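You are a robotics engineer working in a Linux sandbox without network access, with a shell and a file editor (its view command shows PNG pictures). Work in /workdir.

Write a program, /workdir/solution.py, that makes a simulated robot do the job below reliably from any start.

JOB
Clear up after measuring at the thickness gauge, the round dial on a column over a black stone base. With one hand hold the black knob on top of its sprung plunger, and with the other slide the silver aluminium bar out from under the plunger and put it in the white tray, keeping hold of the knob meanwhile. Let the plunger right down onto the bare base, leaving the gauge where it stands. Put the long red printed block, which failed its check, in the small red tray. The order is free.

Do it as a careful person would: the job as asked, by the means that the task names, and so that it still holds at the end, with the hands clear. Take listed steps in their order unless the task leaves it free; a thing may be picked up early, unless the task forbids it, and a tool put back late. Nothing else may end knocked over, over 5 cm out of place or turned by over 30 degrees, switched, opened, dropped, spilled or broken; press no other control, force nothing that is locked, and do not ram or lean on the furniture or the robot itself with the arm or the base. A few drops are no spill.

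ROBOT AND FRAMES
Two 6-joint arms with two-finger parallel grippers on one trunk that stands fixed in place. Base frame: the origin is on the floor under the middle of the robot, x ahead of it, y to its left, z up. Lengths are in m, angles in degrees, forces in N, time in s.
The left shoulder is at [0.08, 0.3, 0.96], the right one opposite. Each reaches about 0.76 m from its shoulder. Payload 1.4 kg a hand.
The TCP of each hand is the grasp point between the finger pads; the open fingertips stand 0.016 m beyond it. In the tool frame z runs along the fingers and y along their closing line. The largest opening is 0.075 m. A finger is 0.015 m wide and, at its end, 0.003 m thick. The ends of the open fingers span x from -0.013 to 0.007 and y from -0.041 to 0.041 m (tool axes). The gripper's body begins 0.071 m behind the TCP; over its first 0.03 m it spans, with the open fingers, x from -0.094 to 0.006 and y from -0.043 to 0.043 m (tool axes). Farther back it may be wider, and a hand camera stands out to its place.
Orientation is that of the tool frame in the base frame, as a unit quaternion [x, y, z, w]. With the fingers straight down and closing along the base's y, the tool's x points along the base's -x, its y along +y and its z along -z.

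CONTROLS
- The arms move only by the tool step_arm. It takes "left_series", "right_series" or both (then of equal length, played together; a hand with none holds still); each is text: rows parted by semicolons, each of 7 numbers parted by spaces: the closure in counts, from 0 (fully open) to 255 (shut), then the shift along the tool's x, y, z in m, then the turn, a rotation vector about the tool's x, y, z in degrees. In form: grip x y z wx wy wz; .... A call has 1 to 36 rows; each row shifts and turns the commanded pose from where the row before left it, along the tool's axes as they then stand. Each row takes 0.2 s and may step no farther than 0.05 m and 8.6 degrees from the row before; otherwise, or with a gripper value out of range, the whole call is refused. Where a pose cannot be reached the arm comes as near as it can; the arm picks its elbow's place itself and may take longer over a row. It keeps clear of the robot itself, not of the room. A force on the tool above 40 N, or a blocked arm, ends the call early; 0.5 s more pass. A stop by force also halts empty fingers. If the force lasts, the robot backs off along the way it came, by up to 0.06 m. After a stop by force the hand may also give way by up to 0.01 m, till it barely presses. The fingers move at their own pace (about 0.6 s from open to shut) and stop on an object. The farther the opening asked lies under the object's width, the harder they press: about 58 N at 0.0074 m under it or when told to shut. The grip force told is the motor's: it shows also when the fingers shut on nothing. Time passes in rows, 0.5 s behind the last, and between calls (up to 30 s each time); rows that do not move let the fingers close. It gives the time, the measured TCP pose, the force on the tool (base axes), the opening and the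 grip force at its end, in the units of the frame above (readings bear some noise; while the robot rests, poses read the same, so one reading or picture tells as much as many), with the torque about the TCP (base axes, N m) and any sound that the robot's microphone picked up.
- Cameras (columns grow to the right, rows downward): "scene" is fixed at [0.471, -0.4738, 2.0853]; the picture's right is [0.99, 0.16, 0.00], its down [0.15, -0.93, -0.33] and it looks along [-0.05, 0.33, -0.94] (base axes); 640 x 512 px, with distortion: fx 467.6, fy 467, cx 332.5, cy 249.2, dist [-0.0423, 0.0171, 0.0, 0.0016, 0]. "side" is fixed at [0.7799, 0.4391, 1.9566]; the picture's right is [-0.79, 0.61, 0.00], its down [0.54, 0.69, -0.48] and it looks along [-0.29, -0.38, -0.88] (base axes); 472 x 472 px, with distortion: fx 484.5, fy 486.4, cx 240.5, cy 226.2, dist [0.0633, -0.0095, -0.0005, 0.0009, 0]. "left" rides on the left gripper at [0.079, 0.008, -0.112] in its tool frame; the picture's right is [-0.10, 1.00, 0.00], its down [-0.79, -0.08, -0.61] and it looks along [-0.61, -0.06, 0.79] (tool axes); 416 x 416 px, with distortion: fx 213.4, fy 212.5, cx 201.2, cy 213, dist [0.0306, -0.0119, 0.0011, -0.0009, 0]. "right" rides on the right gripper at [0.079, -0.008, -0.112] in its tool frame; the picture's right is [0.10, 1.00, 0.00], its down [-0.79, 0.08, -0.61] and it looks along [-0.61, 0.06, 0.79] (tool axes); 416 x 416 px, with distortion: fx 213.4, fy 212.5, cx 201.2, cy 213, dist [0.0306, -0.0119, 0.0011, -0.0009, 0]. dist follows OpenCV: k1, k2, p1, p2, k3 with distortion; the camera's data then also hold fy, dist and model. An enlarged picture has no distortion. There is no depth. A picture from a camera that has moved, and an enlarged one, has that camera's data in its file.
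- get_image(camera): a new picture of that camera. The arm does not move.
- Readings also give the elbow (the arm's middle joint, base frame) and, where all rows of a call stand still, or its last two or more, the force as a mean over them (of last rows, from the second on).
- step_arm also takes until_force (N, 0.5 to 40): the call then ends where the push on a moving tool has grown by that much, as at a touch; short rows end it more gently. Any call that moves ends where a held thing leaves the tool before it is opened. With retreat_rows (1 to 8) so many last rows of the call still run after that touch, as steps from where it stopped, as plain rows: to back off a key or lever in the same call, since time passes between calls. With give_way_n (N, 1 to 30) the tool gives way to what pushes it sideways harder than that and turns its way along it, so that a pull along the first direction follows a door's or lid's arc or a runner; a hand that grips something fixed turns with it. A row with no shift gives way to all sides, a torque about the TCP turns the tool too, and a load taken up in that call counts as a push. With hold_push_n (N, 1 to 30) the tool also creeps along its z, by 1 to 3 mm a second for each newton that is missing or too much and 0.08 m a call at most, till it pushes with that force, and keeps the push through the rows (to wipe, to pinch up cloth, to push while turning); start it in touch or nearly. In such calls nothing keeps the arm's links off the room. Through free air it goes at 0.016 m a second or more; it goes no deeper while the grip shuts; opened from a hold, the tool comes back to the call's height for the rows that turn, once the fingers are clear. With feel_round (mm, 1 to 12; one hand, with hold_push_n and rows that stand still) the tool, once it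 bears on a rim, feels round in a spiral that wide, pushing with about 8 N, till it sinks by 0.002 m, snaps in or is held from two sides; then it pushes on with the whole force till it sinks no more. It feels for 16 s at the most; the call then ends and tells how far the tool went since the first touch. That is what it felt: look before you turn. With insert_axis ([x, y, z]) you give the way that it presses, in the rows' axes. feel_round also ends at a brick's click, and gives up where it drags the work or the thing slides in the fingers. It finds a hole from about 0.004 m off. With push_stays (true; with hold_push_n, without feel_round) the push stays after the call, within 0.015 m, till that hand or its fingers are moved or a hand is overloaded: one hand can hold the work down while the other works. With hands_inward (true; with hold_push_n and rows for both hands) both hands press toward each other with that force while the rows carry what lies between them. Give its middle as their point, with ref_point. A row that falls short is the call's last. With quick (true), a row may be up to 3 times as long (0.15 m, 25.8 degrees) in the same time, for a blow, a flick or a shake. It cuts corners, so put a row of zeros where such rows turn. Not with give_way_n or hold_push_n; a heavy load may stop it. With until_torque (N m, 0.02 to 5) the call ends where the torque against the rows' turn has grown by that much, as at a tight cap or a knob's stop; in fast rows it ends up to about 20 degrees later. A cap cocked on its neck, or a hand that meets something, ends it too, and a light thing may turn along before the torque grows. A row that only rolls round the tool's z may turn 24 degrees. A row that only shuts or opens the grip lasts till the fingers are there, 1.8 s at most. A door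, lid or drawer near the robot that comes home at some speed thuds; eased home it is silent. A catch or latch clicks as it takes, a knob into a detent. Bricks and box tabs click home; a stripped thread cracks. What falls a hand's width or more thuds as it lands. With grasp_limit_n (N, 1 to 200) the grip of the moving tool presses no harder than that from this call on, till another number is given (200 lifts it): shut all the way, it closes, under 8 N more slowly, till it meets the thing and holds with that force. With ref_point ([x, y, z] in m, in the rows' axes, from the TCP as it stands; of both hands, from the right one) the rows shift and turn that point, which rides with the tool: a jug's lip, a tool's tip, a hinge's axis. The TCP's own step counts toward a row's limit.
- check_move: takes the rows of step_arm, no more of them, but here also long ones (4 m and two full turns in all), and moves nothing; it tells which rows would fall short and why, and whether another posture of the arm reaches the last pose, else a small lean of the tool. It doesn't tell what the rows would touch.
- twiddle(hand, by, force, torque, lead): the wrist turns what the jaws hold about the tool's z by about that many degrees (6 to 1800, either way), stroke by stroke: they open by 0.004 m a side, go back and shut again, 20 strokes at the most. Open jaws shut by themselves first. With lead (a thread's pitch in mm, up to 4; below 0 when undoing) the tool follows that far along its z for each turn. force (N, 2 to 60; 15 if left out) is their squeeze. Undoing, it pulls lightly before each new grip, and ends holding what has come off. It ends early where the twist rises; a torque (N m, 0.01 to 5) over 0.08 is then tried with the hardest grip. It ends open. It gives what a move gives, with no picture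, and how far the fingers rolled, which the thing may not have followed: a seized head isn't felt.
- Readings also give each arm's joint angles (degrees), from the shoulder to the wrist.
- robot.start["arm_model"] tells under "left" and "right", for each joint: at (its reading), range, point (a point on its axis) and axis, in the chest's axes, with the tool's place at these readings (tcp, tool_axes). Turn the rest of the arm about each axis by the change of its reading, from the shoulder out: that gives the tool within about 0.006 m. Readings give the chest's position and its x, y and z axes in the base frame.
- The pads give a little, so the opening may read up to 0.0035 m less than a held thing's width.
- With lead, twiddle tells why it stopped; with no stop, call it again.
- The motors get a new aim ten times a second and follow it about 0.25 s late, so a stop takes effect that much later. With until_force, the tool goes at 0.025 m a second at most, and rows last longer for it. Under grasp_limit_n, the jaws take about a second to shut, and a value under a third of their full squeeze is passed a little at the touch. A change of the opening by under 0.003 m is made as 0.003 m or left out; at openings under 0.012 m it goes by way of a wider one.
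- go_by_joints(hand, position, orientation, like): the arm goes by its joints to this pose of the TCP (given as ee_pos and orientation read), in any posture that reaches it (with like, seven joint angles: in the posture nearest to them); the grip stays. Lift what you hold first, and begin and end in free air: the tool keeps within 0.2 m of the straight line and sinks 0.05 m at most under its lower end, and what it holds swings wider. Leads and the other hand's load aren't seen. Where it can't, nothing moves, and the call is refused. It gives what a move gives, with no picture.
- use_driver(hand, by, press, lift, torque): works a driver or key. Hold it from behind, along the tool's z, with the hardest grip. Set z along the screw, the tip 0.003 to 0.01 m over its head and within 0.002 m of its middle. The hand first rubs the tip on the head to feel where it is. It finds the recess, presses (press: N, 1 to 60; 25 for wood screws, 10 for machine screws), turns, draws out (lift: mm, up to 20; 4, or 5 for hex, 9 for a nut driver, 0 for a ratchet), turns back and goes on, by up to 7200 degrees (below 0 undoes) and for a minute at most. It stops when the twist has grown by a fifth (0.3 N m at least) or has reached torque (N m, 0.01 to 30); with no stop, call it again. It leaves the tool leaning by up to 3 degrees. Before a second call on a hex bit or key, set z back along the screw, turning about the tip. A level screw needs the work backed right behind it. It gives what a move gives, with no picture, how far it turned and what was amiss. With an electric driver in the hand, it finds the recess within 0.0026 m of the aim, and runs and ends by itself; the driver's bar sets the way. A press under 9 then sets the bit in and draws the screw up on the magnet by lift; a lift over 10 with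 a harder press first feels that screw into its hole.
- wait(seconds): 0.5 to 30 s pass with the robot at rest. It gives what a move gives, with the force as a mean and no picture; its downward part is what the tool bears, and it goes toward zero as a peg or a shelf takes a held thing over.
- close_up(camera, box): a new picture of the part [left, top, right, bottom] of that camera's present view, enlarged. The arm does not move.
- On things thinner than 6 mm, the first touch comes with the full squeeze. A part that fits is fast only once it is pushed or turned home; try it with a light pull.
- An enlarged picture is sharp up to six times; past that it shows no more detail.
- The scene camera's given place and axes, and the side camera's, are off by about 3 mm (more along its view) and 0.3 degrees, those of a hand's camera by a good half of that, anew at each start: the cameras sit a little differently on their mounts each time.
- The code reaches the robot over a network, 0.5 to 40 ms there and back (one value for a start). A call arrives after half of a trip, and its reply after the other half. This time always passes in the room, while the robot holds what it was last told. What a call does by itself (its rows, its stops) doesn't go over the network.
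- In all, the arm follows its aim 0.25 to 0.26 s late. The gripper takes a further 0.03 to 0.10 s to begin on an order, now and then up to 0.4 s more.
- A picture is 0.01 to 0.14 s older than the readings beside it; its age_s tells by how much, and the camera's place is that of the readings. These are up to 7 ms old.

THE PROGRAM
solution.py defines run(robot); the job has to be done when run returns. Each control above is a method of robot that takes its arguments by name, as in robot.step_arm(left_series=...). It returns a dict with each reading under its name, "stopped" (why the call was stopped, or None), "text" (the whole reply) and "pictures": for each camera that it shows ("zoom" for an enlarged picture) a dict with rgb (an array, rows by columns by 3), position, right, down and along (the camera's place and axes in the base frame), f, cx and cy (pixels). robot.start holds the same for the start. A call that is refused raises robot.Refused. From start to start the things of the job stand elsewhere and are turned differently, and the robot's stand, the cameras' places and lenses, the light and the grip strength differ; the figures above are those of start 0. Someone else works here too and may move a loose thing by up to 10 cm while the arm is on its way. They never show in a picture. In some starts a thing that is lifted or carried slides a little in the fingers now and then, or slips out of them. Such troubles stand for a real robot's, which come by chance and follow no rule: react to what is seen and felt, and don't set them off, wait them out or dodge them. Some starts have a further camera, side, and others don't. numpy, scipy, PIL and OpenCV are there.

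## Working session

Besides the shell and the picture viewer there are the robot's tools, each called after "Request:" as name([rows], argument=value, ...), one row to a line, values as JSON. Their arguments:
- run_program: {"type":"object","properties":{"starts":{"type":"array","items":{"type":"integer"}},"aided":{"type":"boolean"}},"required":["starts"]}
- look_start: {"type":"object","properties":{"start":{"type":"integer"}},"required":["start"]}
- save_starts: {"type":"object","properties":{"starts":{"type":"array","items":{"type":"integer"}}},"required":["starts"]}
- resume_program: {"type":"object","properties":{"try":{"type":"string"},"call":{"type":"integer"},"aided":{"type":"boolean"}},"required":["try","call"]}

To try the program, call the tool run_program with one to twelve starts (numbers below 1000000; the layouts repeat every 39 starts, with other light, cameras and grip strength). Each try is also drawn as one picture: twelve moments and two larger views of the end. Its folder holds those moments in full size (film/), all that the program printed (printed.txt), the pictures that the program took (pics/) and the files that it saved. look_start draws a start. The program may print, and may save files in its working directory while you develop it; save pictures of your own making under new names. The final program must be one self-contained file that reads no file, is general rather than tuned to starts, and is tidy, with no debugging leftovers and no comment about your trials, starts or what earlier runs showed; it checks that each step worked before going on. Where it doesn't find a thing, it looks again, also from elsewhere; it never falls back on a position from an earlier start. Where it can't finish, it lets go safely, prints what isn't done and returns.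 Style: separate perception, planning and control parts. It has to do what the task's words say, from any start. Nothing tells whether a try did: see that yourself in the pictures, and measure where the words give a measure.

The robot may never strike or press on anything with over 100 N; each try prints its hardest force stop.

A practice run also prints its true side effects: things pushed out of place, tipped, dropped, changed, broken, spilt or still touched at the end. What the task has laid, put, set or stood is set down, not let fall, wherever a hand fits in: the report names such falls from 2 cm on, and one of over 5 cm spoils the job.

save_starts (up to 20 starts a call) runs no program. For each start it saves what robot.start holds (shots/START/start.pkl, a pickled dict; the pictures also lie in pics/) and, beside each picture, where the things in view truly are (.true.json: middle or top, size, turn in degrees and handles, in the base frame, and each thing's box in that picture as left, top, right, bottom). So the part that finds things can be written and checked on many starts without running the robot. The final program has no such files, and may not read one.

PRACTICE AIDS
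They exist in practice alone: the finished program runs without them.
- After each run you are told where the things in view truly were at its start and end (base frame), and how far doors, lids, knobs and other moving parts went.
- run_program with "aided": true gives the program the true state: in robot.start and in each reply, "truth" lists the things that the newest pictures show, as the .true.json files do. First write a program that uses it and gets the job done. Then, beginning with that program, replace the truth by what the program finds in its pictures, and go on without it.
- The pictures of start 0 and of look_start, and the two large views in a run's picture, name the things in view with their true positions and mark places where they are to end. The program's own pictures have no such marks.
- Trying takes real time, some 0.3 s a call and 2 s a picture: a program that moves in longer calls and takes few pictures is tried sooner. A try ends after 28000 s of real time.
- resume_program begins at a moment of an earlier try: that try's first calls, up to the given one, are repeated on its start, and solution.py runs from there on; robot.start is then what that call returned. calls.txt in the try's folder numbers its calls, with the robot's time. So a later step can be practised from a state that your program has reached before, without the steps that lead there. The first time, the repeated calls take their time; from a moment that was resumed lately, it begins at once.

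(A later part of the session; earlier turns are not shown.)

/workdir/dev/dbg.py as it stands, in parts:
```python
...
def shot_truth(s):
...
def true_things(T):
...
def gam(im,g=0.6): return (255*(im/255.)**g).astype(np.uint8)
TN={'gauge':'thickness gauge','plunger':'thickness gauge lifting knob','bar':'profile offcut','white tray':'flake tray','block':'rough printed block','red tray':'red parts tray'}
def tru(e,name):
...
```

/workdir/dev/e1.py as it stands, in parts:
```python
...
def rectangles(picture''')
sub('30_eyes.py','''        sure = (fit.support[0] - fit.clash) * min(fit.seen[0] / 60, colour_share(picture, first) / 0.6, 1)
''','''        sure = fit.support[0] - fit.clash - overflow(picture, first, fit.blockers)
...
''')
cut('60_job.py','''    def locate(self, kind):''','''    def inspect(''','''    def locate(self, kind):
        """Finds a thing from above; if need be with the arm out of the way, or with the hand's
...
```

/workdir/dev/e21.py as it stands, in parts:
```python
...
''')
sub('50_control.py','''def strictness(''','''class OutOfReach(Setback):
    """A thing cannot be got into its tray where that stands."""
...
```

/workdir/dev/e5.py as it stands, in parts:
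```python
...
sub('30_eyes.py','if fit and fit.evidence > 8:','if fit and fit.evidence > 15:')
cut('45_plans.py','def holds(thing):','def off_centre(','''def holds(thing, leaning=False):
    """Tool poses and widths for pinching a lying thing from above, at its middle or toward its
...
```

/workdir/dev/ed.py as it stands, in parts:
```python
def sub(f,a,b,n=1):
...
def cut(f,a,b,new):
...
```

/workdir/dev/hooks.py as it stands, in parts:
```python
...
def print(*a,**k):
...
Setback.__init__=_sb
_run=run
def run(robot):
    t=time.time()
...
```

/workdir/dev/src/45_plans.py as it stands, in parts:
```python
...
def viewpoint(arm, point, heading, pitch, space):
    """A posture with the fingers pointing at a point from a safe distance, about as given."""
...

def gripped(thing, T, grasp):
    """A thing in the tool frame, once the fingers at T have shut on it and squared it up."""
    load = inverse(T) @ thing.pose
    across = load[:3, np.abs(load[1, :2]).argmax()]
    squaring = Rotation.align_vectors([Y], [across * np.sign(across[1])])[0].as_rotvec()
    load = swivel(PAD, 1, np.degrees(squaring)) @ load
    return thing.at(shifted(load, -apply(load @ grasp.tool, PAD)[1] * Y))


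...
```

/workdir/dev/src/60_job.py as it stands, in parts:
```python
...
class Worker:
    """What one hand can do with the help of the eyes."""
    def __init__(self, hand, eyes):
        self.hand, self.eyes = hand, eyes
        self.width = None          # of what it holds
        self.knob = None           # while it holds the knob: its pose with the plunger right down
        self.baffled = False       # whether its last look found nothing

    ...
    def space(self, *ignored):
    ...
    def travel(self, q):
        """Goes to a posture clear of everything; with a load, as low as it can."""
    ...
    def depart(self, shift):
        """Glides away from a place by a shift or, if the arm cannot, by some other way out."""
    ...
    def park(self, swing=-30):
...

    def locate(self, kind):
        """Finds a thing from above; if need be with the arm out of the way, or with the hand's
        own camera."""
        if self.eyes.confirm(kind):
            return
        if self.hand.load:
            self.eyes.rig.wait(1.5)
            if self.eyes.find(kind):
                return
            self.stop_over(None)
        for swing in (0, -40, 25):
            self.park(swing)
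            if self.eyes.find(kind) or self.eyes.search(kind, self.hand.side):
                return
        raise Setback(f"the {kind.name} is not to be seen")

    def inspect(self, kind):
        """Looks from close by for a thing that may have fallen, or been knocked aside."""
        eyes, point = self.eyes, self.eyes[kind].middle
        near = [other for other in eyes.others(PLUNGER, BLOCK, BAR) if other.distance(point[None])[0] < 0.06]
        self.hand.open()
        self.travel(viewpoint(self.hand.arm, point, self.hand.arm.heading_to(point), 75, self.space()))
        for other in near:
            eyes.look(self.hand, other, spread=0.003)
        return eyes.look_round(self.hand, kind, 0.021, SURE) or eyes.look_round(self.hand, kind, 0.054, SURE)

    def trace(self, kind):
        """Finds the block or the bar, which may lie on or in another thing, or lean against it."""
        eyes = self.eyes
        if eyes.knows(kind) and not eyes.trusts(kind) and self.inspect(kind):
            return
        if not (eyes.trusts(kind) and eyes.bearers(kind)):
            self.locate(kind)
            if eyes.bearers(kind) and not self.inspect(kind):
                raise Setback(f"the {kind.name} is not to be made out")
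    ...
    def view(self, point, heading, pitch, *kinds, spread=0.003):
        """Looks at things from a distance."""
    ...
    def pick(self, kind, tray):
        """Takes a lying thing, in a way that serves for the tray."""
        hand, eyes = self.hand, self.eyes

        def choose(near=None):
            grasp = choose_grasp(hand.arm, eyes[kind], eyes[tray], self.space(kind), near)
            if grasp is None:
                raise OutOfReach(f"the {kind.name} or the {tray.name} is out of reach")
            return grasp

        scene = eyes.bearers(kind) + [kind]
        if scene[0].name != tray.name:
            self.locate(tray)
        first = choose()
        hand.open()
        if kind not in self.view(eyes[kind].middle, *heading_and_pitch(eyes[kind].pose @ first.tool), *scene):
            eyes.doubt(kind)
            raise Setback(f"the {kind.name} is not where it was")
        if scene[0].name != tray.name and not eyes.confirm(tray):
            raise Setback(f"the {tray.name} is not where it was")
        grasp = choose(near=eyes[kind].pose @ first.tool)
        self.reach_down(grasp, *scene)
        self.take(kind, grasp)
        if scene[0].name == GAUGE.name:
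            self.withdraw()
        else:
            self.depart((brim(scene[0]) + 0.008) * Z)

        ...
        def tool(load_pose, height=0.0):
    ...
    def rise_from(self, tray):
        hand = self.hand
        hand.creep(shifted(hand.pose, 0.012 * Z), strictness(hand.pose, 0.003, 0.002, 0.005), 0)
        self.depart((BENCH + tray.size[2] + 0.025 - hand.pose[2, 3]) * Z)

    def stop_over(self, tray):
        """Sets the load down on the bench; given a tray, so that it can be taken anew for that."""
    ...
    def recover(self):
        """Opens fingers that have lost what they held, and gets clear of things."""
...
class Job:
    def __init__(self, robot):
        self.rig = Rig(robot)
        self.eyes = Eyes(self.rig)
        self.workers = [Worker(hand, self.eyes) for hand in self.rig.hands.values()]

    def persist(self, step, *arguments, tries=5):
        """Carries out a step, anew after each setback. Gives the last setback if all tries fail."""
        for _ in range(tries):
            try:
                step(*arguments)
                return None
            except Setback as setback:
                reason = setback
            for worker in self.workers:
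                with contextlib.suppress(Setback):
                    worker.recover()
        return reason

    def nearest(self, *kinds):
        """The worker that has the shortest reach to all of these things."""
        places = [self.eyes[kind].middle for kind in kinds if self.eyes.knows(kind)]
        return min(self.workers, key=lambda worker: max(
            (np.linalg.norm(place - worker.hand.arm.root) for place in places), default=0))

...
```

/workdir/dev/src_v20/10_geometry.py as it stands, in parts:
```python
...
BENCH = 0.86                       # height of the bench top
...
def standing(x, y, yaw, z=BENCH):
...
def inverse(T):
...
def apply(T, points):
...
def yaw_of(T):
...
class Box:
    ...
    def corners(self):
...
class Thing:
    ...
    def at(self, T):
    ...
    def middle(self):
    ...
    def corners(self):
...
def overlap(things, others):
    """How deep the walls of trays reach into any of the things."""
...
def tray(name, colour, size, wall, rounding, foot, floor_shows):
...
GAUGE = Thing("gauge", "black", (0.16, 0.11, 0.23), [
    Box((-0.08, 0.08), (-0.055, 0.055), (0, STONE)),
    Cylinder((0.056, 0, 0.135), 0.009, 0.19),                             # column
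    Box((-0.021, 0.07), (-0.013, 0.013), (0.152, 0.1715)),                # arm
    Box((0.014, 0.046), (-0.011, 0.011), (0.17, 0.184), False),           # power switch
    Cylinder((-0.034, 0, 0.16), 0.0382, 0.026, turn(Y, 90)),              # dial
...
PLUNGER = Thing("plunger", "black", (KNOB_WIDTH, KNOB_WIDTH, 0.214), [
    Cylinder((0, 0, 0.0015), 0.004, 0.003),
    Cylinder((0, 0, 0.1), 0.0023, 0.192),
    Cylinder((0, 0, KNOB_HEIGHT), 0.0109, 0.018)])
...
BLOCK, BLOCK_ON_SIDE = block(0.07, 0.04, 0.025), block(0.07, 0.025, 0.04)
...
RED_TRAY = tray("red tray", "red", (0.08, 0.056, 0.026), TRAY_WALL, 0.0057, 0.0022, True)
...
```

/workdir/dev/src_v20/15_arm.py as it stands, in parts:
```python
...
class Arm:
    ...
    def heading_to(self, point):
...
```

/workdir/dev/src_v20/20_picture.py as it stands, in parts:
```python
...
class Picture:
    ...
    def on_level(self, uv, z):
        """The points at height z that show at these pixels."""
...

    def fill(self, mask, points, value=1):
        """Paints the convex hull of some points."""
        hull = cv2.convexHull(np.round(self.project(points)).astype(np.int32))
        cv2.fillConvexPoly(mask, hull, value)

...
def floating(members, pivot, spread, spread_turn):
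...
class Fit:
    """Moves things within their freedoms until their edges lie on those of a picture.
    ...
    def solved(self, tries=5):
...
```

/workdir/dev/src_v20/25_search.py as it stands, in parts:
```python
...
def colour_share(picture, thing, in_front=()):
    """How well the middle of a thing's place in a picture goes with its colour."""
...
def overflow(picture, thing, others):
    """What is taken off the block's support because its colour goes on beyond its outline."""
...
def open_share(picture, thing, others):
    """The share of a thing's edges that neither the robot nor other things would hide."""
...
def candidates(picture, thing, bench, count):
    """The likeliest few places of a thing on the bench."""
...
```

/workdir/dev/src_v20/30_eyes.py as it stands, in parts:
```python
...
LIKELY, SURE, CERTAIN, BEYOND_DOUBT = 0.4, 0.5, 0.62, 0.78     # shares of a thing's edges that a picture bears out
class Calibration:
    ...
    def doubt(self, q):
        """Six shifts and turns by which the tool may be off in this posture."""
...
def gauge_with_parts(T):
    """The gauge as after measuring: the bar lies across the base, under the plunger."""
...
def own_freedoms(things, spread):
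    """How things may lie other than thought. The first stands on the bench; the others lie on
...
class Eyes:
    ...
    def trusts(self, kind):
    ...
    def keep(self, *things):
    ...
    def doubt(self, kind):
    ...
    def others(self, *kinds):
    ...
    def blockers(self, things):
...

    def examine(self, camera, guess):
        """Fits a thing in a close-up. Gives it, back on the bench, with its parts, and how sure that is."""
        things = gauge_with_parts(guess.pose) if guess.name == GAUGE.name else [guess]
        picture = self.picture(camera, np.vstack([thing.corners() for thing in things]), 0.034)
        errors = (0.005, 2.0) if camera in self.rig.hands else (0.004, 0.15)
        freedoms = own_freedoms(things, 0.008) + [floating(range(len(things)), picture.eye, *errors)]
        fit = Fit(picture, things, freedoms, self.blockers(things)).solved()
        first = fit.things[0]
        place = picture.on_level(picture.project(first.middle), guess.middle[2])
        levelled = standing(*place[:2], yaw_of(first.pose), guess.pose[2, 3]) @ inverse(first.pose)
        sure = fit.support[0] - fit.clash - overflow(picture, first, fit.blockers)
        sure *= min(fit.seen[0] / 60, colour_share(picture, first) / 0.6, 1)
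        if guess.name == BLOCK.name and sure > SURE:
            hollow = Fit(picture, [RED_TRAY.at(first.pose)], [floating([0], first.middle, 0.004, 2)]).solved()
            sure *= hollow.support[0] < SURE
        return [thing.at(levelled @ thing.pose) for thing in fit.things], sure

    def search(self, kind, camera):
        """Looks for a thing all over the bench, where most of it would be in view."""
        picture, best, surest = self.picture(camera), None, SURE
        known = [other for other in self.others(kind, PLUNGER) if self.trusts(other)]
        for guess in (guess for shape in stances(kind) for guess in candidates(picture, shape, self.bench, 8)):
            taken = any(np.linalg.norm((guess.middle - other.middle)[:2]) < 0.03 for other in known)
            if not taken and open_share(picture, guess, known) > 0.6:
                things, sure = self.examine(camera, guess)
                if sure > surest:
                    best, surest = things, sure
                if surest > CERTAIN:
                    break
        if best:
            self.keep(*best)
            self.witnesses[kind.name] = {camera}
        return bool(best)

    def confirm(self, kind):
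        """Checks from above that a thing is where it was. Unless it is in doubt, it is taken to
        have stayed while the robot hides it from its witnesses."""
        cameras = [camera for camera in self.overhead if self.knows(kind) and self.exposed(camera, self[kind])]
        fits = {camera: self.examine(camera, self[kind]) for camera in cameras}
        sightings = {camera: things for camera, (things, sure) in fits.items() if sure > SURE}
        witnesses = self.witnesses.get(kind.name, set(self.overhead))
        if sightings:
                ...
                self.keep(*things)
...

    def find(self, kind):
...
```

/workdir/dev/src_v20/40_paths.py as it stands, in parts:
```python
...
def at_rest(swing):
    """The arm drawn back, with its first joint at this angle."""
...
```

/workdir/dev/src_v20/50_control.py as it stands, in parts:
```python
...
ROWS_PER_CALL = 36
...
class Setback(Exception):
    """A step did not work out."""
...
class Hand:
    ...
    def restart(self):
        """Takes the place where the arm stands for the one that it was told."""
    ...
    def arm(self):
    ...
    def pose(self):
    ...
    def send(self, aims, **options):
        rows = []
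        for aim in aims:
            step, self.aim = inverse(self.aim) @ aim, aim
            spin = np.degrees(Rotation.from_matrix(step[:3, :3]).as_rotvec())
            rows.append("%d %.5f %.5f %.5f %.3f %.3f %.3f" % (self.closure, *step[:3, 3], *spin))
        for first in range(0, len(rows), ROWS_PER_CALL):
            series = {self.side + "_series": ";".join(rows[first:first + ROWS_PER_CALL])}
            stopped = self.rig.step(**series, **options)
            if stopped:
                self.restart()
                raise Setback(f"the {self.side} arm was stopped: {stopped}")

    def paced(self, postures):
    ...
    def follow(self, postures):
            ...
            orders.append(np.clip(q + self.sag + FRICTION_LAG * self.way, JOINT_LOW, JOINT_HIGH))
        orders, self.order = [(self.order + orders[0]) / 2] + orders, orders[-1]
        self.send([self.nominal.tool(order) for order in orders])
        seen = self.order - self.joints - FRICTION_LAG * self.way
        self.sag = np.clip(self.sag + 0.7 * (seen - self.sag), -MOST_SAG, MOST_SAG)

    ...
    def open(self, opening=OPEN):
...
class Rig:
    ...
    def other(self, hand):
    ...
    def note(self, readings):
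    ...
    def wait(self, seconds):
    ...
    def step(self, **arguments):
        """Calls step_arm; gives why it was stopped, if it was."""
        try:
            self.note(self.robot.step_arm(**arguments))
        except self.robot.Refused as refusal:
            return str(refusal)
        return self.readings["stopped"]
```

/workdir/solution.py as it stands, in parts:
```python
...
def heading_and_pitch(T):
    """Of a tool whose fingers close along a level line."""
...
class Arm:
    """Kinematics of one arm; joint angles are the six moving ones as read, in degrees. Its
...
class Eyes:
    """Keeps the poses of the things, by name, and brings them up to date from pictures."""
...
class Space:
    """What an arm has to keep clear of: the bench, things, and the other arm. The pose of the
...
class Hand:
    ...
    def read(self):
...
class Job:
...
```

View /workdir/view/a.png

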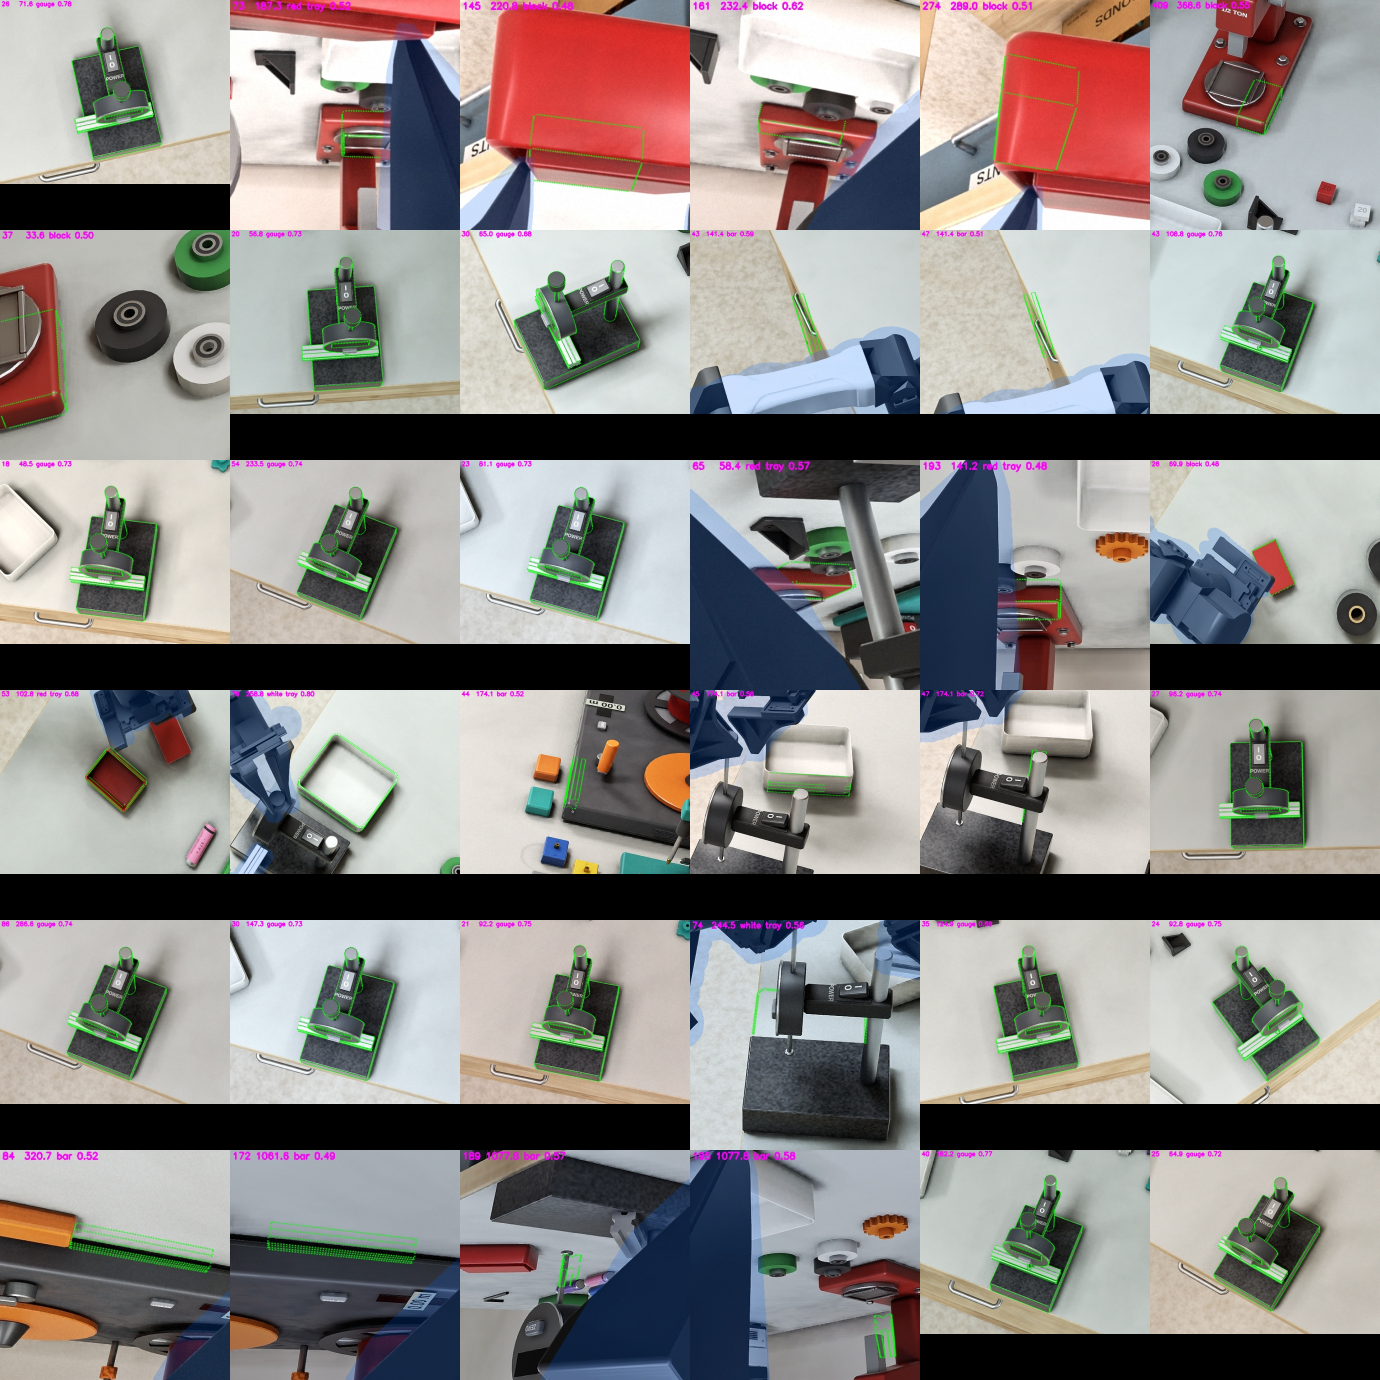

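```bash
cd /workdir/dev; export OMP_NUM_THREADS=1 PYTHONPATH=.:$PYTHONPATH; cat ed.py mk.sh; cat inject.py | head -60; python - <<'E'
from ed import *
# stop resets both arms
sub('50_control.py','''        rows = []
        for aim in aims:
            step, self.aim = inverse(self.aim) @ aim, aim
            spin = np.degrees(Rotation.from_matrix(step[:3, :3]).as_rotvec())
            rows.append("%d %.5f %.5f %.5f %.3f %.3f %.3f" % (self.closure, *step[:3, 3], *spin))
        for first in range(0, len(rows), ROWS_PER_CALL):
            series = {self.side + "_series": ";".join(rows[first:first + ROWS_PER_CALL])}
            stopped = self.rig.step(**series, **options)
            if stopped:
                self.restart()
                raise Setback(f"the {self.side} arm was stopped: {stopped}")
''','''        for first in range(0, len(aims), ROWS_PER_CALL):
            batch, rows = aims[first:first + ROWS_PER_CALL], []
            for last, aim in zip([self.aim, *batch], batch):
                step = inverse(last) @ aim
                spin = np.degrees(Rotation.from_matrix(step[:3, :3]).as_rotvec())
                rows.append("%d %.5f %.5f %.5f %.3f %.3f %.3f" % (self.closure, *step[:3, 3], *spin))
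            self.rig.step(**{self.side + "_series": ";".join(rows)}, **options)
            self.aim = batch[-1]
''')
sub('50_control.py','''        """Calls step_arm; gives why it was stopped, if it was."""
        try:
            self.note(self.robot.step_arm(**arguments))
        except self.robot.Refused as refusal:
            return str(refusal)
        return self.readings["stopped"]
''','''        """Calls step_arm. After a stop, both arms are told to stay where they stand."""
        try:
            self.note(self.robot.step_arm(**arguments))
        except self.robot.Refused as refusal:
            raise Setback(f"a move was refused: {refusal}") from None
        if self.readings["stopped"]:
            for hand in self.hands.values():
                hand.restart()
            raise Setback(f"a move was {self.readings['stopped']}")
''')
sub('50_control.py','''        orders, self.order = [(self.order + orders[0]) / 2] + orders, orders[-1]
        self.send([self.nominal.tool(order) for order in orders])
''','''        self.send([self.nominal.tool(order) for order in [(self.order + orders[0]) / 2, *orders]])
        self.order = orders[-1]
''')
E
grep -h "!!" ../runs/0*/log.txt | sed 's/^ *[0-9.]* *//' | sed 's/[0-9.]\+/N/g' | cut -c1-230 | sort | uniq -c | sort -rn | head -20
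```

```text
def sub(f,a,b,n=1):
    s=open('/workdir/dev/src/'+f).read();assert s.count(a)>=1,(f,a);assert n==0 or s.count(a)==n,(f,a,s.count(a));open('/workdir/dev/src/'+f,'w').write(s.replace(a,b))
def cut(f,a,b,new):
    s=open('/workdir/dev/src/'+f).read();assert s.count(a)==1,(f,a,s.count(a));i=s.index(a);j=s.index(b,i+len(a)) if b else len(s);open('/workdir/dev/src/'+f,'w').write(s[:i]+new+s[j:])
#!/bin/bash
cd /workdir/dev; if [ "$1" = final ]; then cat src/*.py > ../solution.py; elif [ "$1" = inject ]; then cat src/*.py hooks.py inject.py > ../solution.py; else cat src/*.py hooks.py > ../solution.py; fi; python -c "import ast;ast.parse(open('/workdir/solution.py').read())"; wc -l ../solution.py


# ---------------- dev fault injection: the calibration is led astray
_inj={}
def _spoil(w,key):
    if key not in _inj:
        _inj[key]=1;c=w.hand.calibration
        rng=np.random.default_rng(int(_L['rig'].robot.start['pictures']['scene']['rgb'][::50,::50].sum())+len(_inj))
        a=rng.uniform(0,6.28);d=c.doubt(w.hand.joints)
        c.learn(shifted(w.hand.pose,0.04*np.array([np.cos(a),np.sin(a),0])),d,0.02*np.eye(6));print(_t(),'INJECT',key);_print(_t(),'inject',key)
_rd=Worker.reach_down
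def _reach(self,grasp,*scene):
    _spoil(self,'pick');return _rd(self,grasp,*scene)
Worker.reach_down=_reach
_co=Worker.carry_over
def _carry(self,tray,T):
    if tray.name=='white tray':
        self.travel(self.hand.arm.joints(T));_spoil(self,'lay')
    return _co(self,tray,T)
Worker.carry_over=_carry
_wrap(Calibration,'unlearn',lambda s,r:(print(_t(),'UNLEARN'),_print(_t(),'unlearn')))
      9 !! stopped in row N (left hand): the held thing left the tool; the commanded pose is now the measured one ['stopped: stopped in row N (left hand): the held thing left the tool; the commanded pose is now the measured one']
      8 !! stopped in row N (right hand): the held thing left the tool; the commanded pose is now the measured one ['stopped: stopped in row N (right hand): the held thing left the tool; the commanded pose is now the measured one']
      3 !! None ['heard: thud']
      2 !! None ["left hand out of reach, approached as far as the arm can: row N (row N: the arm can't take that pose from this posture; short by N m and N degrees)"]
```

```bash
cd /workdir/dev; export OMP_NUM_THREADS=1 PYTHONPATH=.:$PYTHONPATH; python - <<'E'
from ed import *
sub('50_control.py','''raise Setback(f"a move was {self.readings['stopped']}")''','''raise Setback(f"a move ended early ({self.readings['stopped']})")''')
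cut('30_eyes.py','''    def examine(self, camera, guess):''','''    def confirm(self, kind):''','''    def examine(self, camera, guess):
        """Fits a thing in a close-up. Gives it, back on the bench, with its parts, and how sure that is.
        The slant of a hand's camera is told by that of the thing."""
        things = gauge_with_parts(guess.pose) if guess.name == GAUGE.name else [guess]
        picture = self.picture(camera, np.vstack([thing.corners() for thing in things]), 0.034)
        errors = (0.004, 0.15) if camera in self.overhead else (0.005, 2.0)
        freedoms = own_freedoms(things, 0.008) + [floating(range(len(things)), picture.eye, *errors)]
        fit = Fit(picture, things, freedoms, self.blockers(things)).solved()
        first, sight = fit.things[0], fit.things[0].middle - picture.eye
        if camera not in self.overhead:
            sight = Rotation.align_vectors([Z], [first.pose[:3, 2]])[0].apply(sight)
        place = picture.eye + sight * (guess.middle[2] - picture.eye[2]) / sight[2]
        levelled = standing(*place[:2], yaw_of(first.pose), guess.pose[2, 3]) @ inverse(first.pose)
        sure = fit.support @ fit.seen / max(fit.seen.sum(), 1) - fit.clash - overflow(picture, first, fit.blockers)
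        sure *= min(fit.seen[0] / 60, colour_share(picture, first) / 0.6, 1)
        if guess.name == BLOCK.name and sure > SURE:
            hollow = Fit(picture, [RED_TRAY.at(first.pose)], [floating([0], first.middle, 0.004, 2)]).solved()
            sure *= hollow.support[0] < SURE
        return [thing.at(levelled @ thing.pose) for thing in fit.things], sure

    def search(self, kind, camera):
        """Looks for a thing all over the bench, where most of it would be in view and there is room for it."""
        picture, best, surest = self.picture(camera), None, SURE
        known = [other for other in self.others(kind, PLUNGER) if self.trusts(other)]

        def taken(thing):
            return any(np.linalg.norm((thing.middle - other.middle)[:2]) < 0.03
                       or other.name == GAUGE.name and overlap([other], [thing]) > 0.012 for other in known)

        for guess in (guess for shape in stances(kind) for guess in candidates(picture, shape, self.bench, 8)):
            if not taken(guess) and open_share(picture, guess, known) > 0.6:
                things, sure = self.examine(camera, guess)
                if sure > surest and not taken(things[0]):
                    best, surest = things, sure
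                if surest > CERTAIN:
                    break
        if best:
            self.keep(*best)
            self.witnesses[kind.name] = {camera}
        return bool(best)

''')
sub('45_plans.py','''def gripped(thing, T, grasp):''','''def lookouts(arm, space):
    """Postures from which a hand's camera has the bench in view, piece by piece. Until the bench
    is known, the arm stays drawn back."""
    if space.bench is None:
        return [at_rest(swing) for swing in (0, -35, 30)]
    beside = apply(inverse(space.bench), arm.root)[1]
    points = [apply(space.bench, (0.08, beside + arm.mirror * inward, 0.1)) for inward in (0, 0.2, 0.4, -0.2, -0.4)]
    postures = [viewpoint(arm, point, arm.heading_to(point), 75, space) for point in points]
    return [q for q in postures if q is not None]


def gripped(thing, T, grasp):''')
cut('60_job.py','''    def locate(self, kind):''','''    def inspect(self, kind):''','''    def locate(self, kind):
        """Finds a thing from above; if need be with the arms out of the way, or with the hands'
        own cameras."""
        if self.eyes.confirm(kind):
            return
        if self.hand.load:
            self.eyes.rig.wait(1.5)
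            if self.eyes.find(kind):
                return
            self.stop_over(None)
        crew = [worker for worker in (self, self.mate) if worker.knob is None and not worker.hand.load]
        for swing in (0, -40, 25):
            for worker in crew:
                worker.park(swing)
            if self.eyes.find(kind):
                return
        if not any(worker.scout(kind) for worker in crew):
            raise Setback(f"the {kind.name} is not to be seen")

    def scout(self, kind):
        """Whether the hand's camera finds a thing from one of its lookouts, and again from close by."""
        hand, eyes = self.hand, self.eyes
        hand.open()
        for q in lookouts(hand.arm, self.space(kind)):
            with contextlib.suppress(Setback):
                self.travel(q)
                if eyes.search(kind, hand.side):
                    point = eyes[kind].middle
                    return bool(self.view(point, hand.arm.heading_to(point), 55, kind, spread=0.008))
            eyes.doubt(kind)
        self.park()
        return False

''')
sub('60_job.py','''        self.hand, self.eyes = hand, eyes
''','''        self.hand, self.eyes = hand, eyes
        self.mate = None           # the worker of the other hand
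''')
sub('60_job.py','''        self.workers = [Worker(hand, self.eyes) for hand in self.rig.hands.values()]
''','''        self.workers = left, right = [Worker(hand, self.eyes) for hand in self.rig.hands.values()]
        left.mate, right.mate = right, left
''')
sub('60_job.py','''                self.locate(tray)
            else:
                self.trace(kind)''','''                self.locate(tray)
            if not hand.load:
                self.trace(kind)''')
sub('60_job.py','''        self.depart((BENCH + tray.size[2] + 0.025 - hand.pose[2, 3]) * Z)
''','''        clear = BENCH + tray.size[2] + 0.025
        for _ in range(3):
            self.depart((clear - hand.pose[2, 3]) * Z)
            if hand.pose[2, 3] > clear - 0.01:
                return
''')
cut('60_job.py','''    def persist(self, step''','''    def nearest(self''','''    def persist(self, step, *arguments, tries=5):
        """Carries out a step, anew after whatever cuts it short. Gives the last reason if all tries fail."""
        for _ in range(tries):
            try:
                step(*arguments)
                return None
            except Exception as setback:
                reason = setback
            for worker in self.workers:
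                with contextlib.suppress(Setback):
                    worker.recover()
        return reason

''')
E
grep -n "on_level" src/*.py; sed -n '/^def _step/,/^_wrap(Rig/p' hooks.py
```

```text
src/20_picture.py:37:    def on_level(self, uv, z):
def _step(self,r,**k):
    ex=[f'{a}: {b}' for a,b in self.readings.items() if a=='stopped' and b or 'reach' in a or 'sound' in a or 'hear' in a]
    if r or ex: print(_t(),'  !!',r,ex)
_wrap(Rig,'step',_step)
```

```bash
cd /workdir/dev; export OMP_NUM_THREADS=1 PYTHONPATH=.:$PYTHONPATH; python - <<'E'
from ed import *
cut('20_picture.py','''    def on_level(self, uv, z):''','''    def fill(self''','')
s=open('hooks.py').read()
s=s.replace('''_run=run
''','''_pe=Job.persist
def _per(self,step,*a,**k):
    def guarded(*a):
        try: return step(*a)
        except Setback: raise
        except Exception as e: traceback.print_exc(file=_F);_print('FAULT',repr(e));raise
    return _pe(self,guarded,*a,**k)
Job.persist=_per
_run=run
''')
open('hooks.py','w').write(s)
open('blind.py','w').write('''

# ---------------- dev: the fixed cameras make nothing out
_BL=%s
_se=Eyes.search
def _bse(self,kind,cam): return False if cam in self.overhead and kind.name in _BL else _se(self,kind,cam)
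Eyes.search=_bse
_ex2=Eyes.examine
def _bex(self,cam,g): return ([g],0.0) if cam in self.overhead and g.name in _BL else _ex2(self,cam,g)
Eyes.examine=_bex
'''%repr(('gauge','block','red tray','white tray')))
E
./mk.sh; cat blind.py >> ../solution.py; python /tmp/unused.py; awk 'length>120' src/*.py
cat > /tmp/lo.py <<'E'
from dbg import *
for s in (5,2,7,30):
    T=true_things(shot_truth(s));bench=T['gauge'].pose@pose(place=-GAUGE.size[0]/2*X)
    for side in('left','right'):
        a=Arm(side)
        print(s,side,[(a.tool(q)[:3,3].round(2).tolist(),heading_and_pitch(a.tool(q)).round().tolist()) for q in lookouts(a,Space([T['gauge'],T['plunger']],bench))])
E
python /tmp/lo.py
```

```text
2809 ../solution.py
unused ['__getattr__', '_si', '__getitem__']
_rig {'r'}
_fol {'r'}
_set {'r'}
_cr {'goal', 'r'}
_grip {'r'}
_op {'r'}
_ml0 {'p'}
_ml {'r', 'p'}
_li {'hand', 'kind'}
_mm {'r'}
own_edges {'eye'}
hides {'eye'}
own_edges {'eye'}
long [(2723, 183), (2727, 198), (2731, 145), (2732, 191), (2734, 129), (2736, 153), (2746, 149), (2749, 502), (2760, 160), (2765, 193), (2770, 180), (2772, 176), (2774, 167), (2776, 179), (2790, 125), (2809, 144)]
['    """Whether the middle of a thing is over the footprint of another."""', '    """Poses on the bench at which the picture shows the thing\'s footprint at the given height."""', '            print(f"Not done: {what}, because {setback}.")', 'np.set_printoptions(precision=4,suppress=True,linewidth=200)', "_L={'follow':[],'fits':[],'pic':None,'n':0,'rig':None,'truth':None}", "_F=open('log.txt','w');_print=print", 'def print(*a,**k):', "    k.pop('file',None);_print(*a,file=_F,**k);_F.flush()", "        r=s._r.close_up(**k);t=r.get('truth')", "        _L['truth']=t;_L['cam']=k['camera'];return r", "    if r or ex: print(_t(),'  !!',r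,ex)", "    if len(_L['follow'])>_L['n']: print(_t(),'   settle',self.side[0],len(_L['follow'])-_L['n'],np.round(1000*_L['m'],1),'->',np.round(1000*difference(self.pose,goal)[0],1),'%.1f'%self.miss(goal,w))", "    print(_t(),'   creep',self.side[0],len(P),'len %.0f'%(1000*np.linalg.norm(g[:3,3]-p)),'off',np.round(1000*np.linalg.norm(off,axis=1),1),'F',_L['rig'].readings[self.side+'_contact_force'])", "def _grip(self,r,*a): print(_t(),'   grip',self.side[0],a,'%.1f'%(1000*self.opening),_L['rig'].readings[self.side+'_grip_force'])", "def _op(self,r,*a): print(_t(),'   open',self.side[0],['%.1f'%(1e3*x) for x in a],'%.1f'%(1000*self.opening),_L['rig'].readings[self.side+'_grip_force'])", "    _L['fits'].append(dict(t=_L['rig'].readings['t'],rgb=cv2.imencode('.png',p.rgb)[1],cov=cv2.imencode('.png',p.covered)[1],eye=p.eye,axes=p.axes,f=p.f,centre=p.centre,start=[(t.name,t.pose) for t in self.start],end=[(t.name,t.pose) for t in r.things],fr=[(g.members,g.pivot,g.twists) for g in self.freedoms],bl=[(t.name,t.pose) for t in self.blockers],support=r.support,seen=r.seen,truth=_L['truth'],cam=_L['cam'],hands={n:(h.pose,h.read_pose,h.joints,h.opening) for n,h in _L['rig'].hands.items()}))", "    print(_t(),'   load',' '.join('%.2f/%d'%(F.support[0],F.seen[0]) for F in _L['lik']),np.round(1000*ax@(b.middle-a.middle),1),'%.1f'%apart(a.pose,b.pose)[1])", "    if F is None: return print(_t(),'  round none')", '    _sol(F,F);print(_t(),f\'  round#{len(_L["fits"])-1}\',tray,r,\'%.2f/%d\'%(F.support[0],F.seen[0]),np.round(F.things[0].middle,3),\'tilt %.0f\'%np.degrees(np.arccos(min(F.things[0].pose[2,2],1))))', '    print(_t(),f\'  look#{len(_L["fits"])-1}\',hand.side[0],_nm(kinds),len(r),np.round(F.support,2),F.seen,\'corr\',np.round(sh*1000,1),np.round(sp,1),\'own\',np.round(F.amounts[:-6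],1))', 'def _ex(self,r,cam,g): print(_t(),f\'  examine#{len(_L["fits"])-1}\',cam,g.name,\'%.2f\'%r[1],np.round(r[0][0].middle,3),\'%.0f\'%yaw_of(r[0][0].pose),np.round(_L[\'last\'].support,2))', "def _mm(self,r,hand): print(_t(),'  mount',hand.side,'%.2f'%_L['last'].score,None if hand.calibration.mount is None else np.round(1000*hand.calibration.mount[:3,3],1))", '    _wrap(Worker,_n,None,(lambda n:lambda self,*a,**k:print(_t(),n,self.hand.side[0],_nm(a)))(_n))', "    if sb: _print('NOT DONE',what,sb)", "        if r is not None and (type(r) is not tuple or r[0] is not None): print(_t(),'   plan',name,show(r))", "def _sb(self,*a): print(_t(),'SETBACK',*a);_print(_t(),str(a[0])[:90]);Exception.__init__(self,*a)", "        except Exception as e: traceback.print_exc(file=_F);_print('FAULT',repr(e));raise", "    except Exception as e: traceback.print_exc(file=_F);_print('CRASH',repr(e))", "        pickle.dump({k:_L[k] for k in('follow','fits')},open('log.pkl','wb'));print('real %.0f s, cpu %.0f'%(time.time()-t,time.process_time()))"]
5 left [([0.5, 0.3, 1.03], [0.0, 65.0]), ([0.45, 0.14, 1.05], [-23.0, 45.0]), ([0.49, -0.06, 1.02], [-40.0, 45.0]), ([0.49, 0.48, 1.03], [23.0, 60.0]), ([0.49, 0.66, 1.02], [40.0, 45.0])]
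5 right [([0.5, -0.3, 1.03], [0.0, 65.0]), ([0.49, -0.12, 1.03], [23.0, 60.0]), ([0.44, 0.03, 1.07], [40.0, 45.0]), ([0.49, -0.48, 1.03], [-23.0, 60.0]), ([0.49, -0.66, 1.02], [-40.0, 45.0])]
2 left [([0.5, 0.3, 1.03], [0.0, 65.0]), ([0.49, 0.12, 1.03], [-23.0, 60.0]), ([0.42, -0.01, 1.1], [-40.0, 45.0]), ([0.49, 0.48, 1.03], [23.0, 60.0]), ([0.49, 0.66, 1.02], [40.0, 45.0])]
2 right [([0.5, -0.3, 1.03], [0.0, 65.0]), ([0.46, -0.13, 1.02], [23.0, 40.0]), ([0.41, 0.0, 1.09], [40.0, 40.0]), ([0.49, -0.48, 1.03], [-23.0, 60.0]), ([0.49, -0.66, 1.02], [-40.0, 45.0])]
7 left [([0.5, 0.3, 1.03], [0.0, 65.0]), ([0.49, 0.12, 1.03], [-23.0, 60.0]), ([0.49, -0.06, 1.02], [-40.0, 45.0]), ([0.49, 0.48, 1.03], [23.0, 60.0]), ([0.49, 0.66, 1.02], [40.0, 45.0])]
7 right [([0.44, -0.3, 1.09], [0.0, 55.0]), ([0.49, -0.12, 1.03], [23.0, 60.0]), ([0.49, 0.06, 1.02], [40.0, 45.0]), ([0.47, -0.47, 1.07], [-23.0, 60.0]), ([0.49, -0.66, 1.02], [-40.0, 45.0])]
30 left [([0.5, -0.14, 1.06], [-45.0, 30.0])]
30 right [([0.31, -0.55, 1.04], [-45.0, 70.0]), ([0.43, -0.41, 1.03], [-17.0, 65.0]), ([0.51, -0.29, 1.04], [2.0, 40.0]), ([0.17, -0.67, 1.03], [-73.0, 65.0]), ([0.04, -0.8, 1.03], [-92.0, 55.0])]
```

Request:
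run_program(starts=[824,743,748], aided=true)

```text
start 824: the program ran to its end; ended at 648 s after 558 calls; force stops 0; side effects: none; picture: runs/039_start824/film.png
truly, at the start (base frame, m): thickness gauge lifting knob middle [0.497, 0.08, 1.087], slid to 0.0195 (shut 0.0, open 0.04); profile offcut middle [0.502, 0.09, 0.91], turned -90.0 degrees; flake tray middle [0.563, 0.304, 0.88], turned 153.0 degrees; rough printed block middle [0.566, -0.276, 0.872], turned 180.0 degrees; red parts tray middle [0.483, -0.324, 0.873], turned 174.0 degrees; thickness gauge middle [0.53, 0.08, 0.975], turned -90.0 degrees; assembly bench prints drawer middle [0.646, -0.37, 0.745], slid to 0.0 (shut 0.0, open 0.33); assembly bench fittings drawer middle [0.646, 0.18, 0.745], slid to 0.0 (shut 0.0, open 0.33); thickness gauge power switch middle [0.56, 0.08, 1.037], turned to -12.0 degrees (shut -12.0, open 12.0); printed gear middle [0.76, 0.37, 0.869], turned -90.0 degrees; battery cell middle [0.765, -0.36, 0.869], turned -90.0 degrees; ribbon roll middle [0.78, -0.24, 0.881], turned -90.0 degrees; first printed roller bearing middle [0.79, 0.28, 0.879], slid to 0.0 (shut 0.0, open 0.006); printed roller middle [0.79, 0.28, 0.868], turned -90.0 degrees; battery cell middle [0.765, -0.45, 0.869], turned -90.0 degrees; printed bracket middle [0.75, 0.12, 0.877], turned -90.0 degrees
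truly, at the end (base frame, m): thickness gauge lifting knob middle [0.497, 0.08, 1.067], slid to -0.0 (shut 0.0, open 0.04); profile offcut middle [0.537, 0.307, 0.874], turned 25.0 degrees; flake tray middle [0.548, 0.306, 0.88], turned 148.0 degrees; rough printed block middle [0.483, -0.321, 0.876], turned 84.0 degrees; red parts tray middle [0.485, -0.325, 0.873], turned 174.0 degrees; thickness gauge zero button middle [0.48, 0.08, 1.003], slid to -0.0 (shut 0.0, open 0.003); thickness gauge middle [0.53, 0.08, 0.975], turned -90.0 degrees; thickness gauge power switch middle [0.56, 0.08, 1.037], turned to -12.0 degrees (shut -12.0, open 12.0); assembly bench prints drawer middle [0.646, -0.37, 0.745], slid to 0.0 (shut 0.0, open 0.33)
truly, parts that move: thickness gauge lifting knob slides from 0 (shut) to 40 (open) mm: 19.5 at the start, -0 to 35.8 on the way, -0 at the end; assembly bench prints drawer slides from 0 (shut) to 330 (open) mm: 0 at the start, 0 to 0 on the way, 0 at the end; assembly bench fittings drawer slides from 0 (shut) to 330 (open) mm: 0 at the start, 0 to 0 on the way, 0 at the end; thickness gauge power switch turns from -12 (shut) to 12 (open) degrees: -12 at the start, -12 to -12 on the way, -12 at the end; first printed roller bearing slides from 0 (shut) to 6 (open) mm: 0 at the start, 0 to 0 on the way, 0 at the end; thickness gauge zero button slides from 0 (shut) to 3 (open) mm: -0 at the start, -0 to -0 on the way, -0 at the end; second printed roller bearing slides from 0 (shut) to 6 (open) mm: 0 at the start, 0 to 0 on the way, 0 at the end; second printed housing brass insert slides from 0 (shut) to 6 (open) mm: 0 at the start, 0 to 0 on the way, 0 at the end
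 129.3 the left arm does not reach that far
 159.8 the block or the red tray is out of reach
 159.8 the block is out of reach
 385.6 something is in the way of the left hand
 459.9 something is in the way of the left hand
 534.9 something is in the way of the left hand

start 743: the program ran to its end; ended at 321 s after 247 calls; force stops 0; side effects: none; picture: runs/039_start743/film.png
truly, at the start (base frame, m): thickness gauge lifting knob middle [0.497, -0.02, 1.087], slid to 0.0195 (shut 0.0, open 0.04); profile offcut middle [0.502, -0.01, 0.91], turned -90.0 degrees; flake tray middle [0.593, 0.198, 0.88], turned 78.0 degrees; rough printed block middle [0.626, -0.275, 0.872], turned 91.0 degrees; red parts tray middle [0.614, -0.405, 0.873], turned 116.0 degrees; thickness gauge middle [0.53, -0.02, 0.975], turned -90.0 degrees; thickness gauge zero button middle [0.48, -0.02, 1.003], slid to -0.0 (shut 0.0, open 0.003); assembly bench prints drawer middle [0.646, -0.47, 0.745], slid to 0.0 (shut 0.0, open 0.33); thickness gauge power switch middle [0.56, -0.02, 1.037], turned to -12.0 degrees (shut -12.0, open 12.0); assembly bench fittings drawer middle [0.646, 0.08, 0.745], slid to 0.0 (shut 0.0, open 0.33); printed gear middle [0.76, 0.27, 0.869], turned -90.0 degrees; printed knob middle [0.75, -0.17, 0.871], turned -90.0 degrees; ribbon roll middle [0.78, -0.34, 0.881], turned -90.0 degrees; ribbon roll middle [0.78, -0.25, 0.881], turned -90.0 degrees; printed housing middle [0.78, 0.36, 0.869], turned -90.0 degrees; battery cell middle [0.765, -0.46, 0.869], turned -90.0 degrees
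truly, at the end (base frame, m): thickness gauge lifting knob middle [0.497, -0.02, 1.067], slid to -0.0 (shut 0.0, open 0.04); profile offcut middle [0.599, 0.199, 0.874], turned 21.0 degrees; flake tray middle [0.593, 0.198, 0.88], turned 78.0 degrees; rough printed block middle [0.571, -0.372, 0.876], turned 26.0 degrees; red parts tray middle [0.569, -0.374, 0.873], turned 119.0 degrees; assembly bench prints drawer middle [0.646, -0.47, 0.745], slid to 0.0 (shut 0.0, open 0.33)
truly, parts that move: thickness gauge lifting knob slides from 0 (shut) to 40 (open) mm: 19.5 at the start, -0 to 31.4 on the way, -0 at the end; thickness gauge zero button slides from 0 (shut) to 3 (open) mm: -0 at the start, -0 to -0 on the way, -0 at the end; assembly bench prints drawer slides from 0 (shut) to 330 (open) mm: 0 at the start, 0 to 0 on the way, 0 at the end; thickness gauge power switch turns from -12 (shut) to 12 (open) degrees: -12 at the start, -12 to -12 on the way, -12 at the end; assembly bench fittings drawer slides from 0 (shut) to 330 (open) mm: 0 at the start, 0 to 0 on the way, 0 at the end; second printed roller bearing slides from 0 (shut) to 6 (open) mm: 0 at the start, 0 to 0 on the way, 0 at the end; first printed roller bearing slides from 0 (shut) to 6 (open) mm: 0 at the start, 0 to 0 on the way, 0 at the end; first printed housing brass insert slides from 0 (shut) to 6 (open) mm: 0 at the start, 0 to 0 on the way, 0 at the end
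  96.1 the left arm does not reach that far
 100.2 the left arm does not reach that far
 122.1 the block or the red tray is out of reach
 122.1 the block is out of reach

start 748: the program ran to its end; ended at 692 s after 548 calls; force stops 0; side effects: profile on the floor; reject tray was pushed out of place; picture: runs/039_start748/film.png
truly, at the start (base frame, m): thickness gauge lifting knob middle [0.497, -0.37, 1.087], slid to 0.0195 (shut 0.0, open 0.04); profile offcut middle [0.502, -0.36, 0.91], turned -90.0 degrees; flake tray middle [0.656, -0.219, 0.88], turned 177.0 degrees; rough printed block middle [0.665, -0.595, 0.872], turned -144.0 degrees; red parts tray middle [0.596, -0.72, 0.873], turned -164.0 degrees; assembly bench swatches drawer middle [0.646, 0.28, 0.745], slid to 0.0 (shut 0.0, open 0.33); flexible printed bumper middle [0.75, 0.32, 0.87]; flexible printed bumper middle [0.75, 0.22, 0.87]; thickness gauge zero button middle [0.48, -0.37, 1.003], slid to -0.0 (shut 0.0, open 0.003); thickness gauge middle [0.53, -0.37, 0.975], turned -90.0 degrees; spool rewinder crank middle [0.835, 0.287, 0.934], turned to 0.0 degrees (shut 0.0, open 360.0); printed housing middle [0.79, 0.1, 0.869], turned -90.0 degrees
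truly, at the end (base frame, m): thickness gauge lifting knob middle [0.497, -0.37, 1.067], slid to -0.0 (shut 0.0, open 0.04); profile offcut middle [0.201, -0.252, 0.01], turned -44.0 degrees; flake tray middle [0.659, -0.217, 0.88], turned 177.0 degrees; rough printed block middle [0.543, -0.757, 0.876], turned -94.0 degrees; red parts tray middle [0.542, -0.761, 0.873], turned 176.0 degrees; thickness gauge zero button middle [0.48, -0.37, 1.003], slid to -0.0 (shut 0.0, open 0.003); thickness gauge middle [0.53, -0.37, 0.975], turned -90.0 degrees; thickness gauge power switch middle [0.56, -0.37, 1.037], turned to -12.0 degrees (shut -12.0, open 12.0)
truly, parts that move: thickness gauge lifting knob slides from 0 (shut) to 40 (open) mm: 19.5 at the start, -0 to 30.4 on the way, -0 at the end; assembly bench swatches drawer slides from 0 (shut) to 330 (open) mm: 0 at the start, 0 to 0 on the way, 0 at the end; thickness gauge zero button slides from 0 (shut) to 3 (open) mm: -0 at the start, -0 to -0 on the way, -0 at the end; spool rewinder crank turns from 0 (shut) to 360 (open) degrees: 0 at the start, 0 to 0 on the way, 0 at the end; thickness gauge power switch turns from -12 (shut) to 12 (open) degrees: -12 at the start, -12 to -12 on the way, -12 at the end; assembly bench fittings drawer slides from 0 (shut) to 330 (open) mm: 0 at the start, 0 to 0 on the way, 0 at the end; second printed roller bearing slides from 0 (shut) to 6 (open) mm: 0 at the start, 0 to 0 on the way, 0 at the end; first printed roller bearing slides from 0 (shut) to 6 (open) mm: 0 at the start, 0 to 0 on the way, 0 at the end
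  58.2 the left arm does not reach that far
 166.6 the block or the red tray is out of reach
 166.6 the block is out of reach
 166.6 the block or the red tray is out of reach
 336.9 the white tray is out of reach
 510.3 a move ended early (stopped in row 8 (left hand): the held thing left the tool; the comman
 589.4 the left arm does not reach that far
 609.1 the bar is not to be seen
 610.1 the left arm does not reach that far
 611.0 the left arm does not reach that far
 612.0 the left arm does not reach that far
 612.9 the left arm does not reach that far
 613.9 the left arm does not reach that far
 614.8 the left arm does not reach that far
 615.8 the left arm does not reach that far
NOT DONE putting the bar in the white tray the left arm does not reach that far
```

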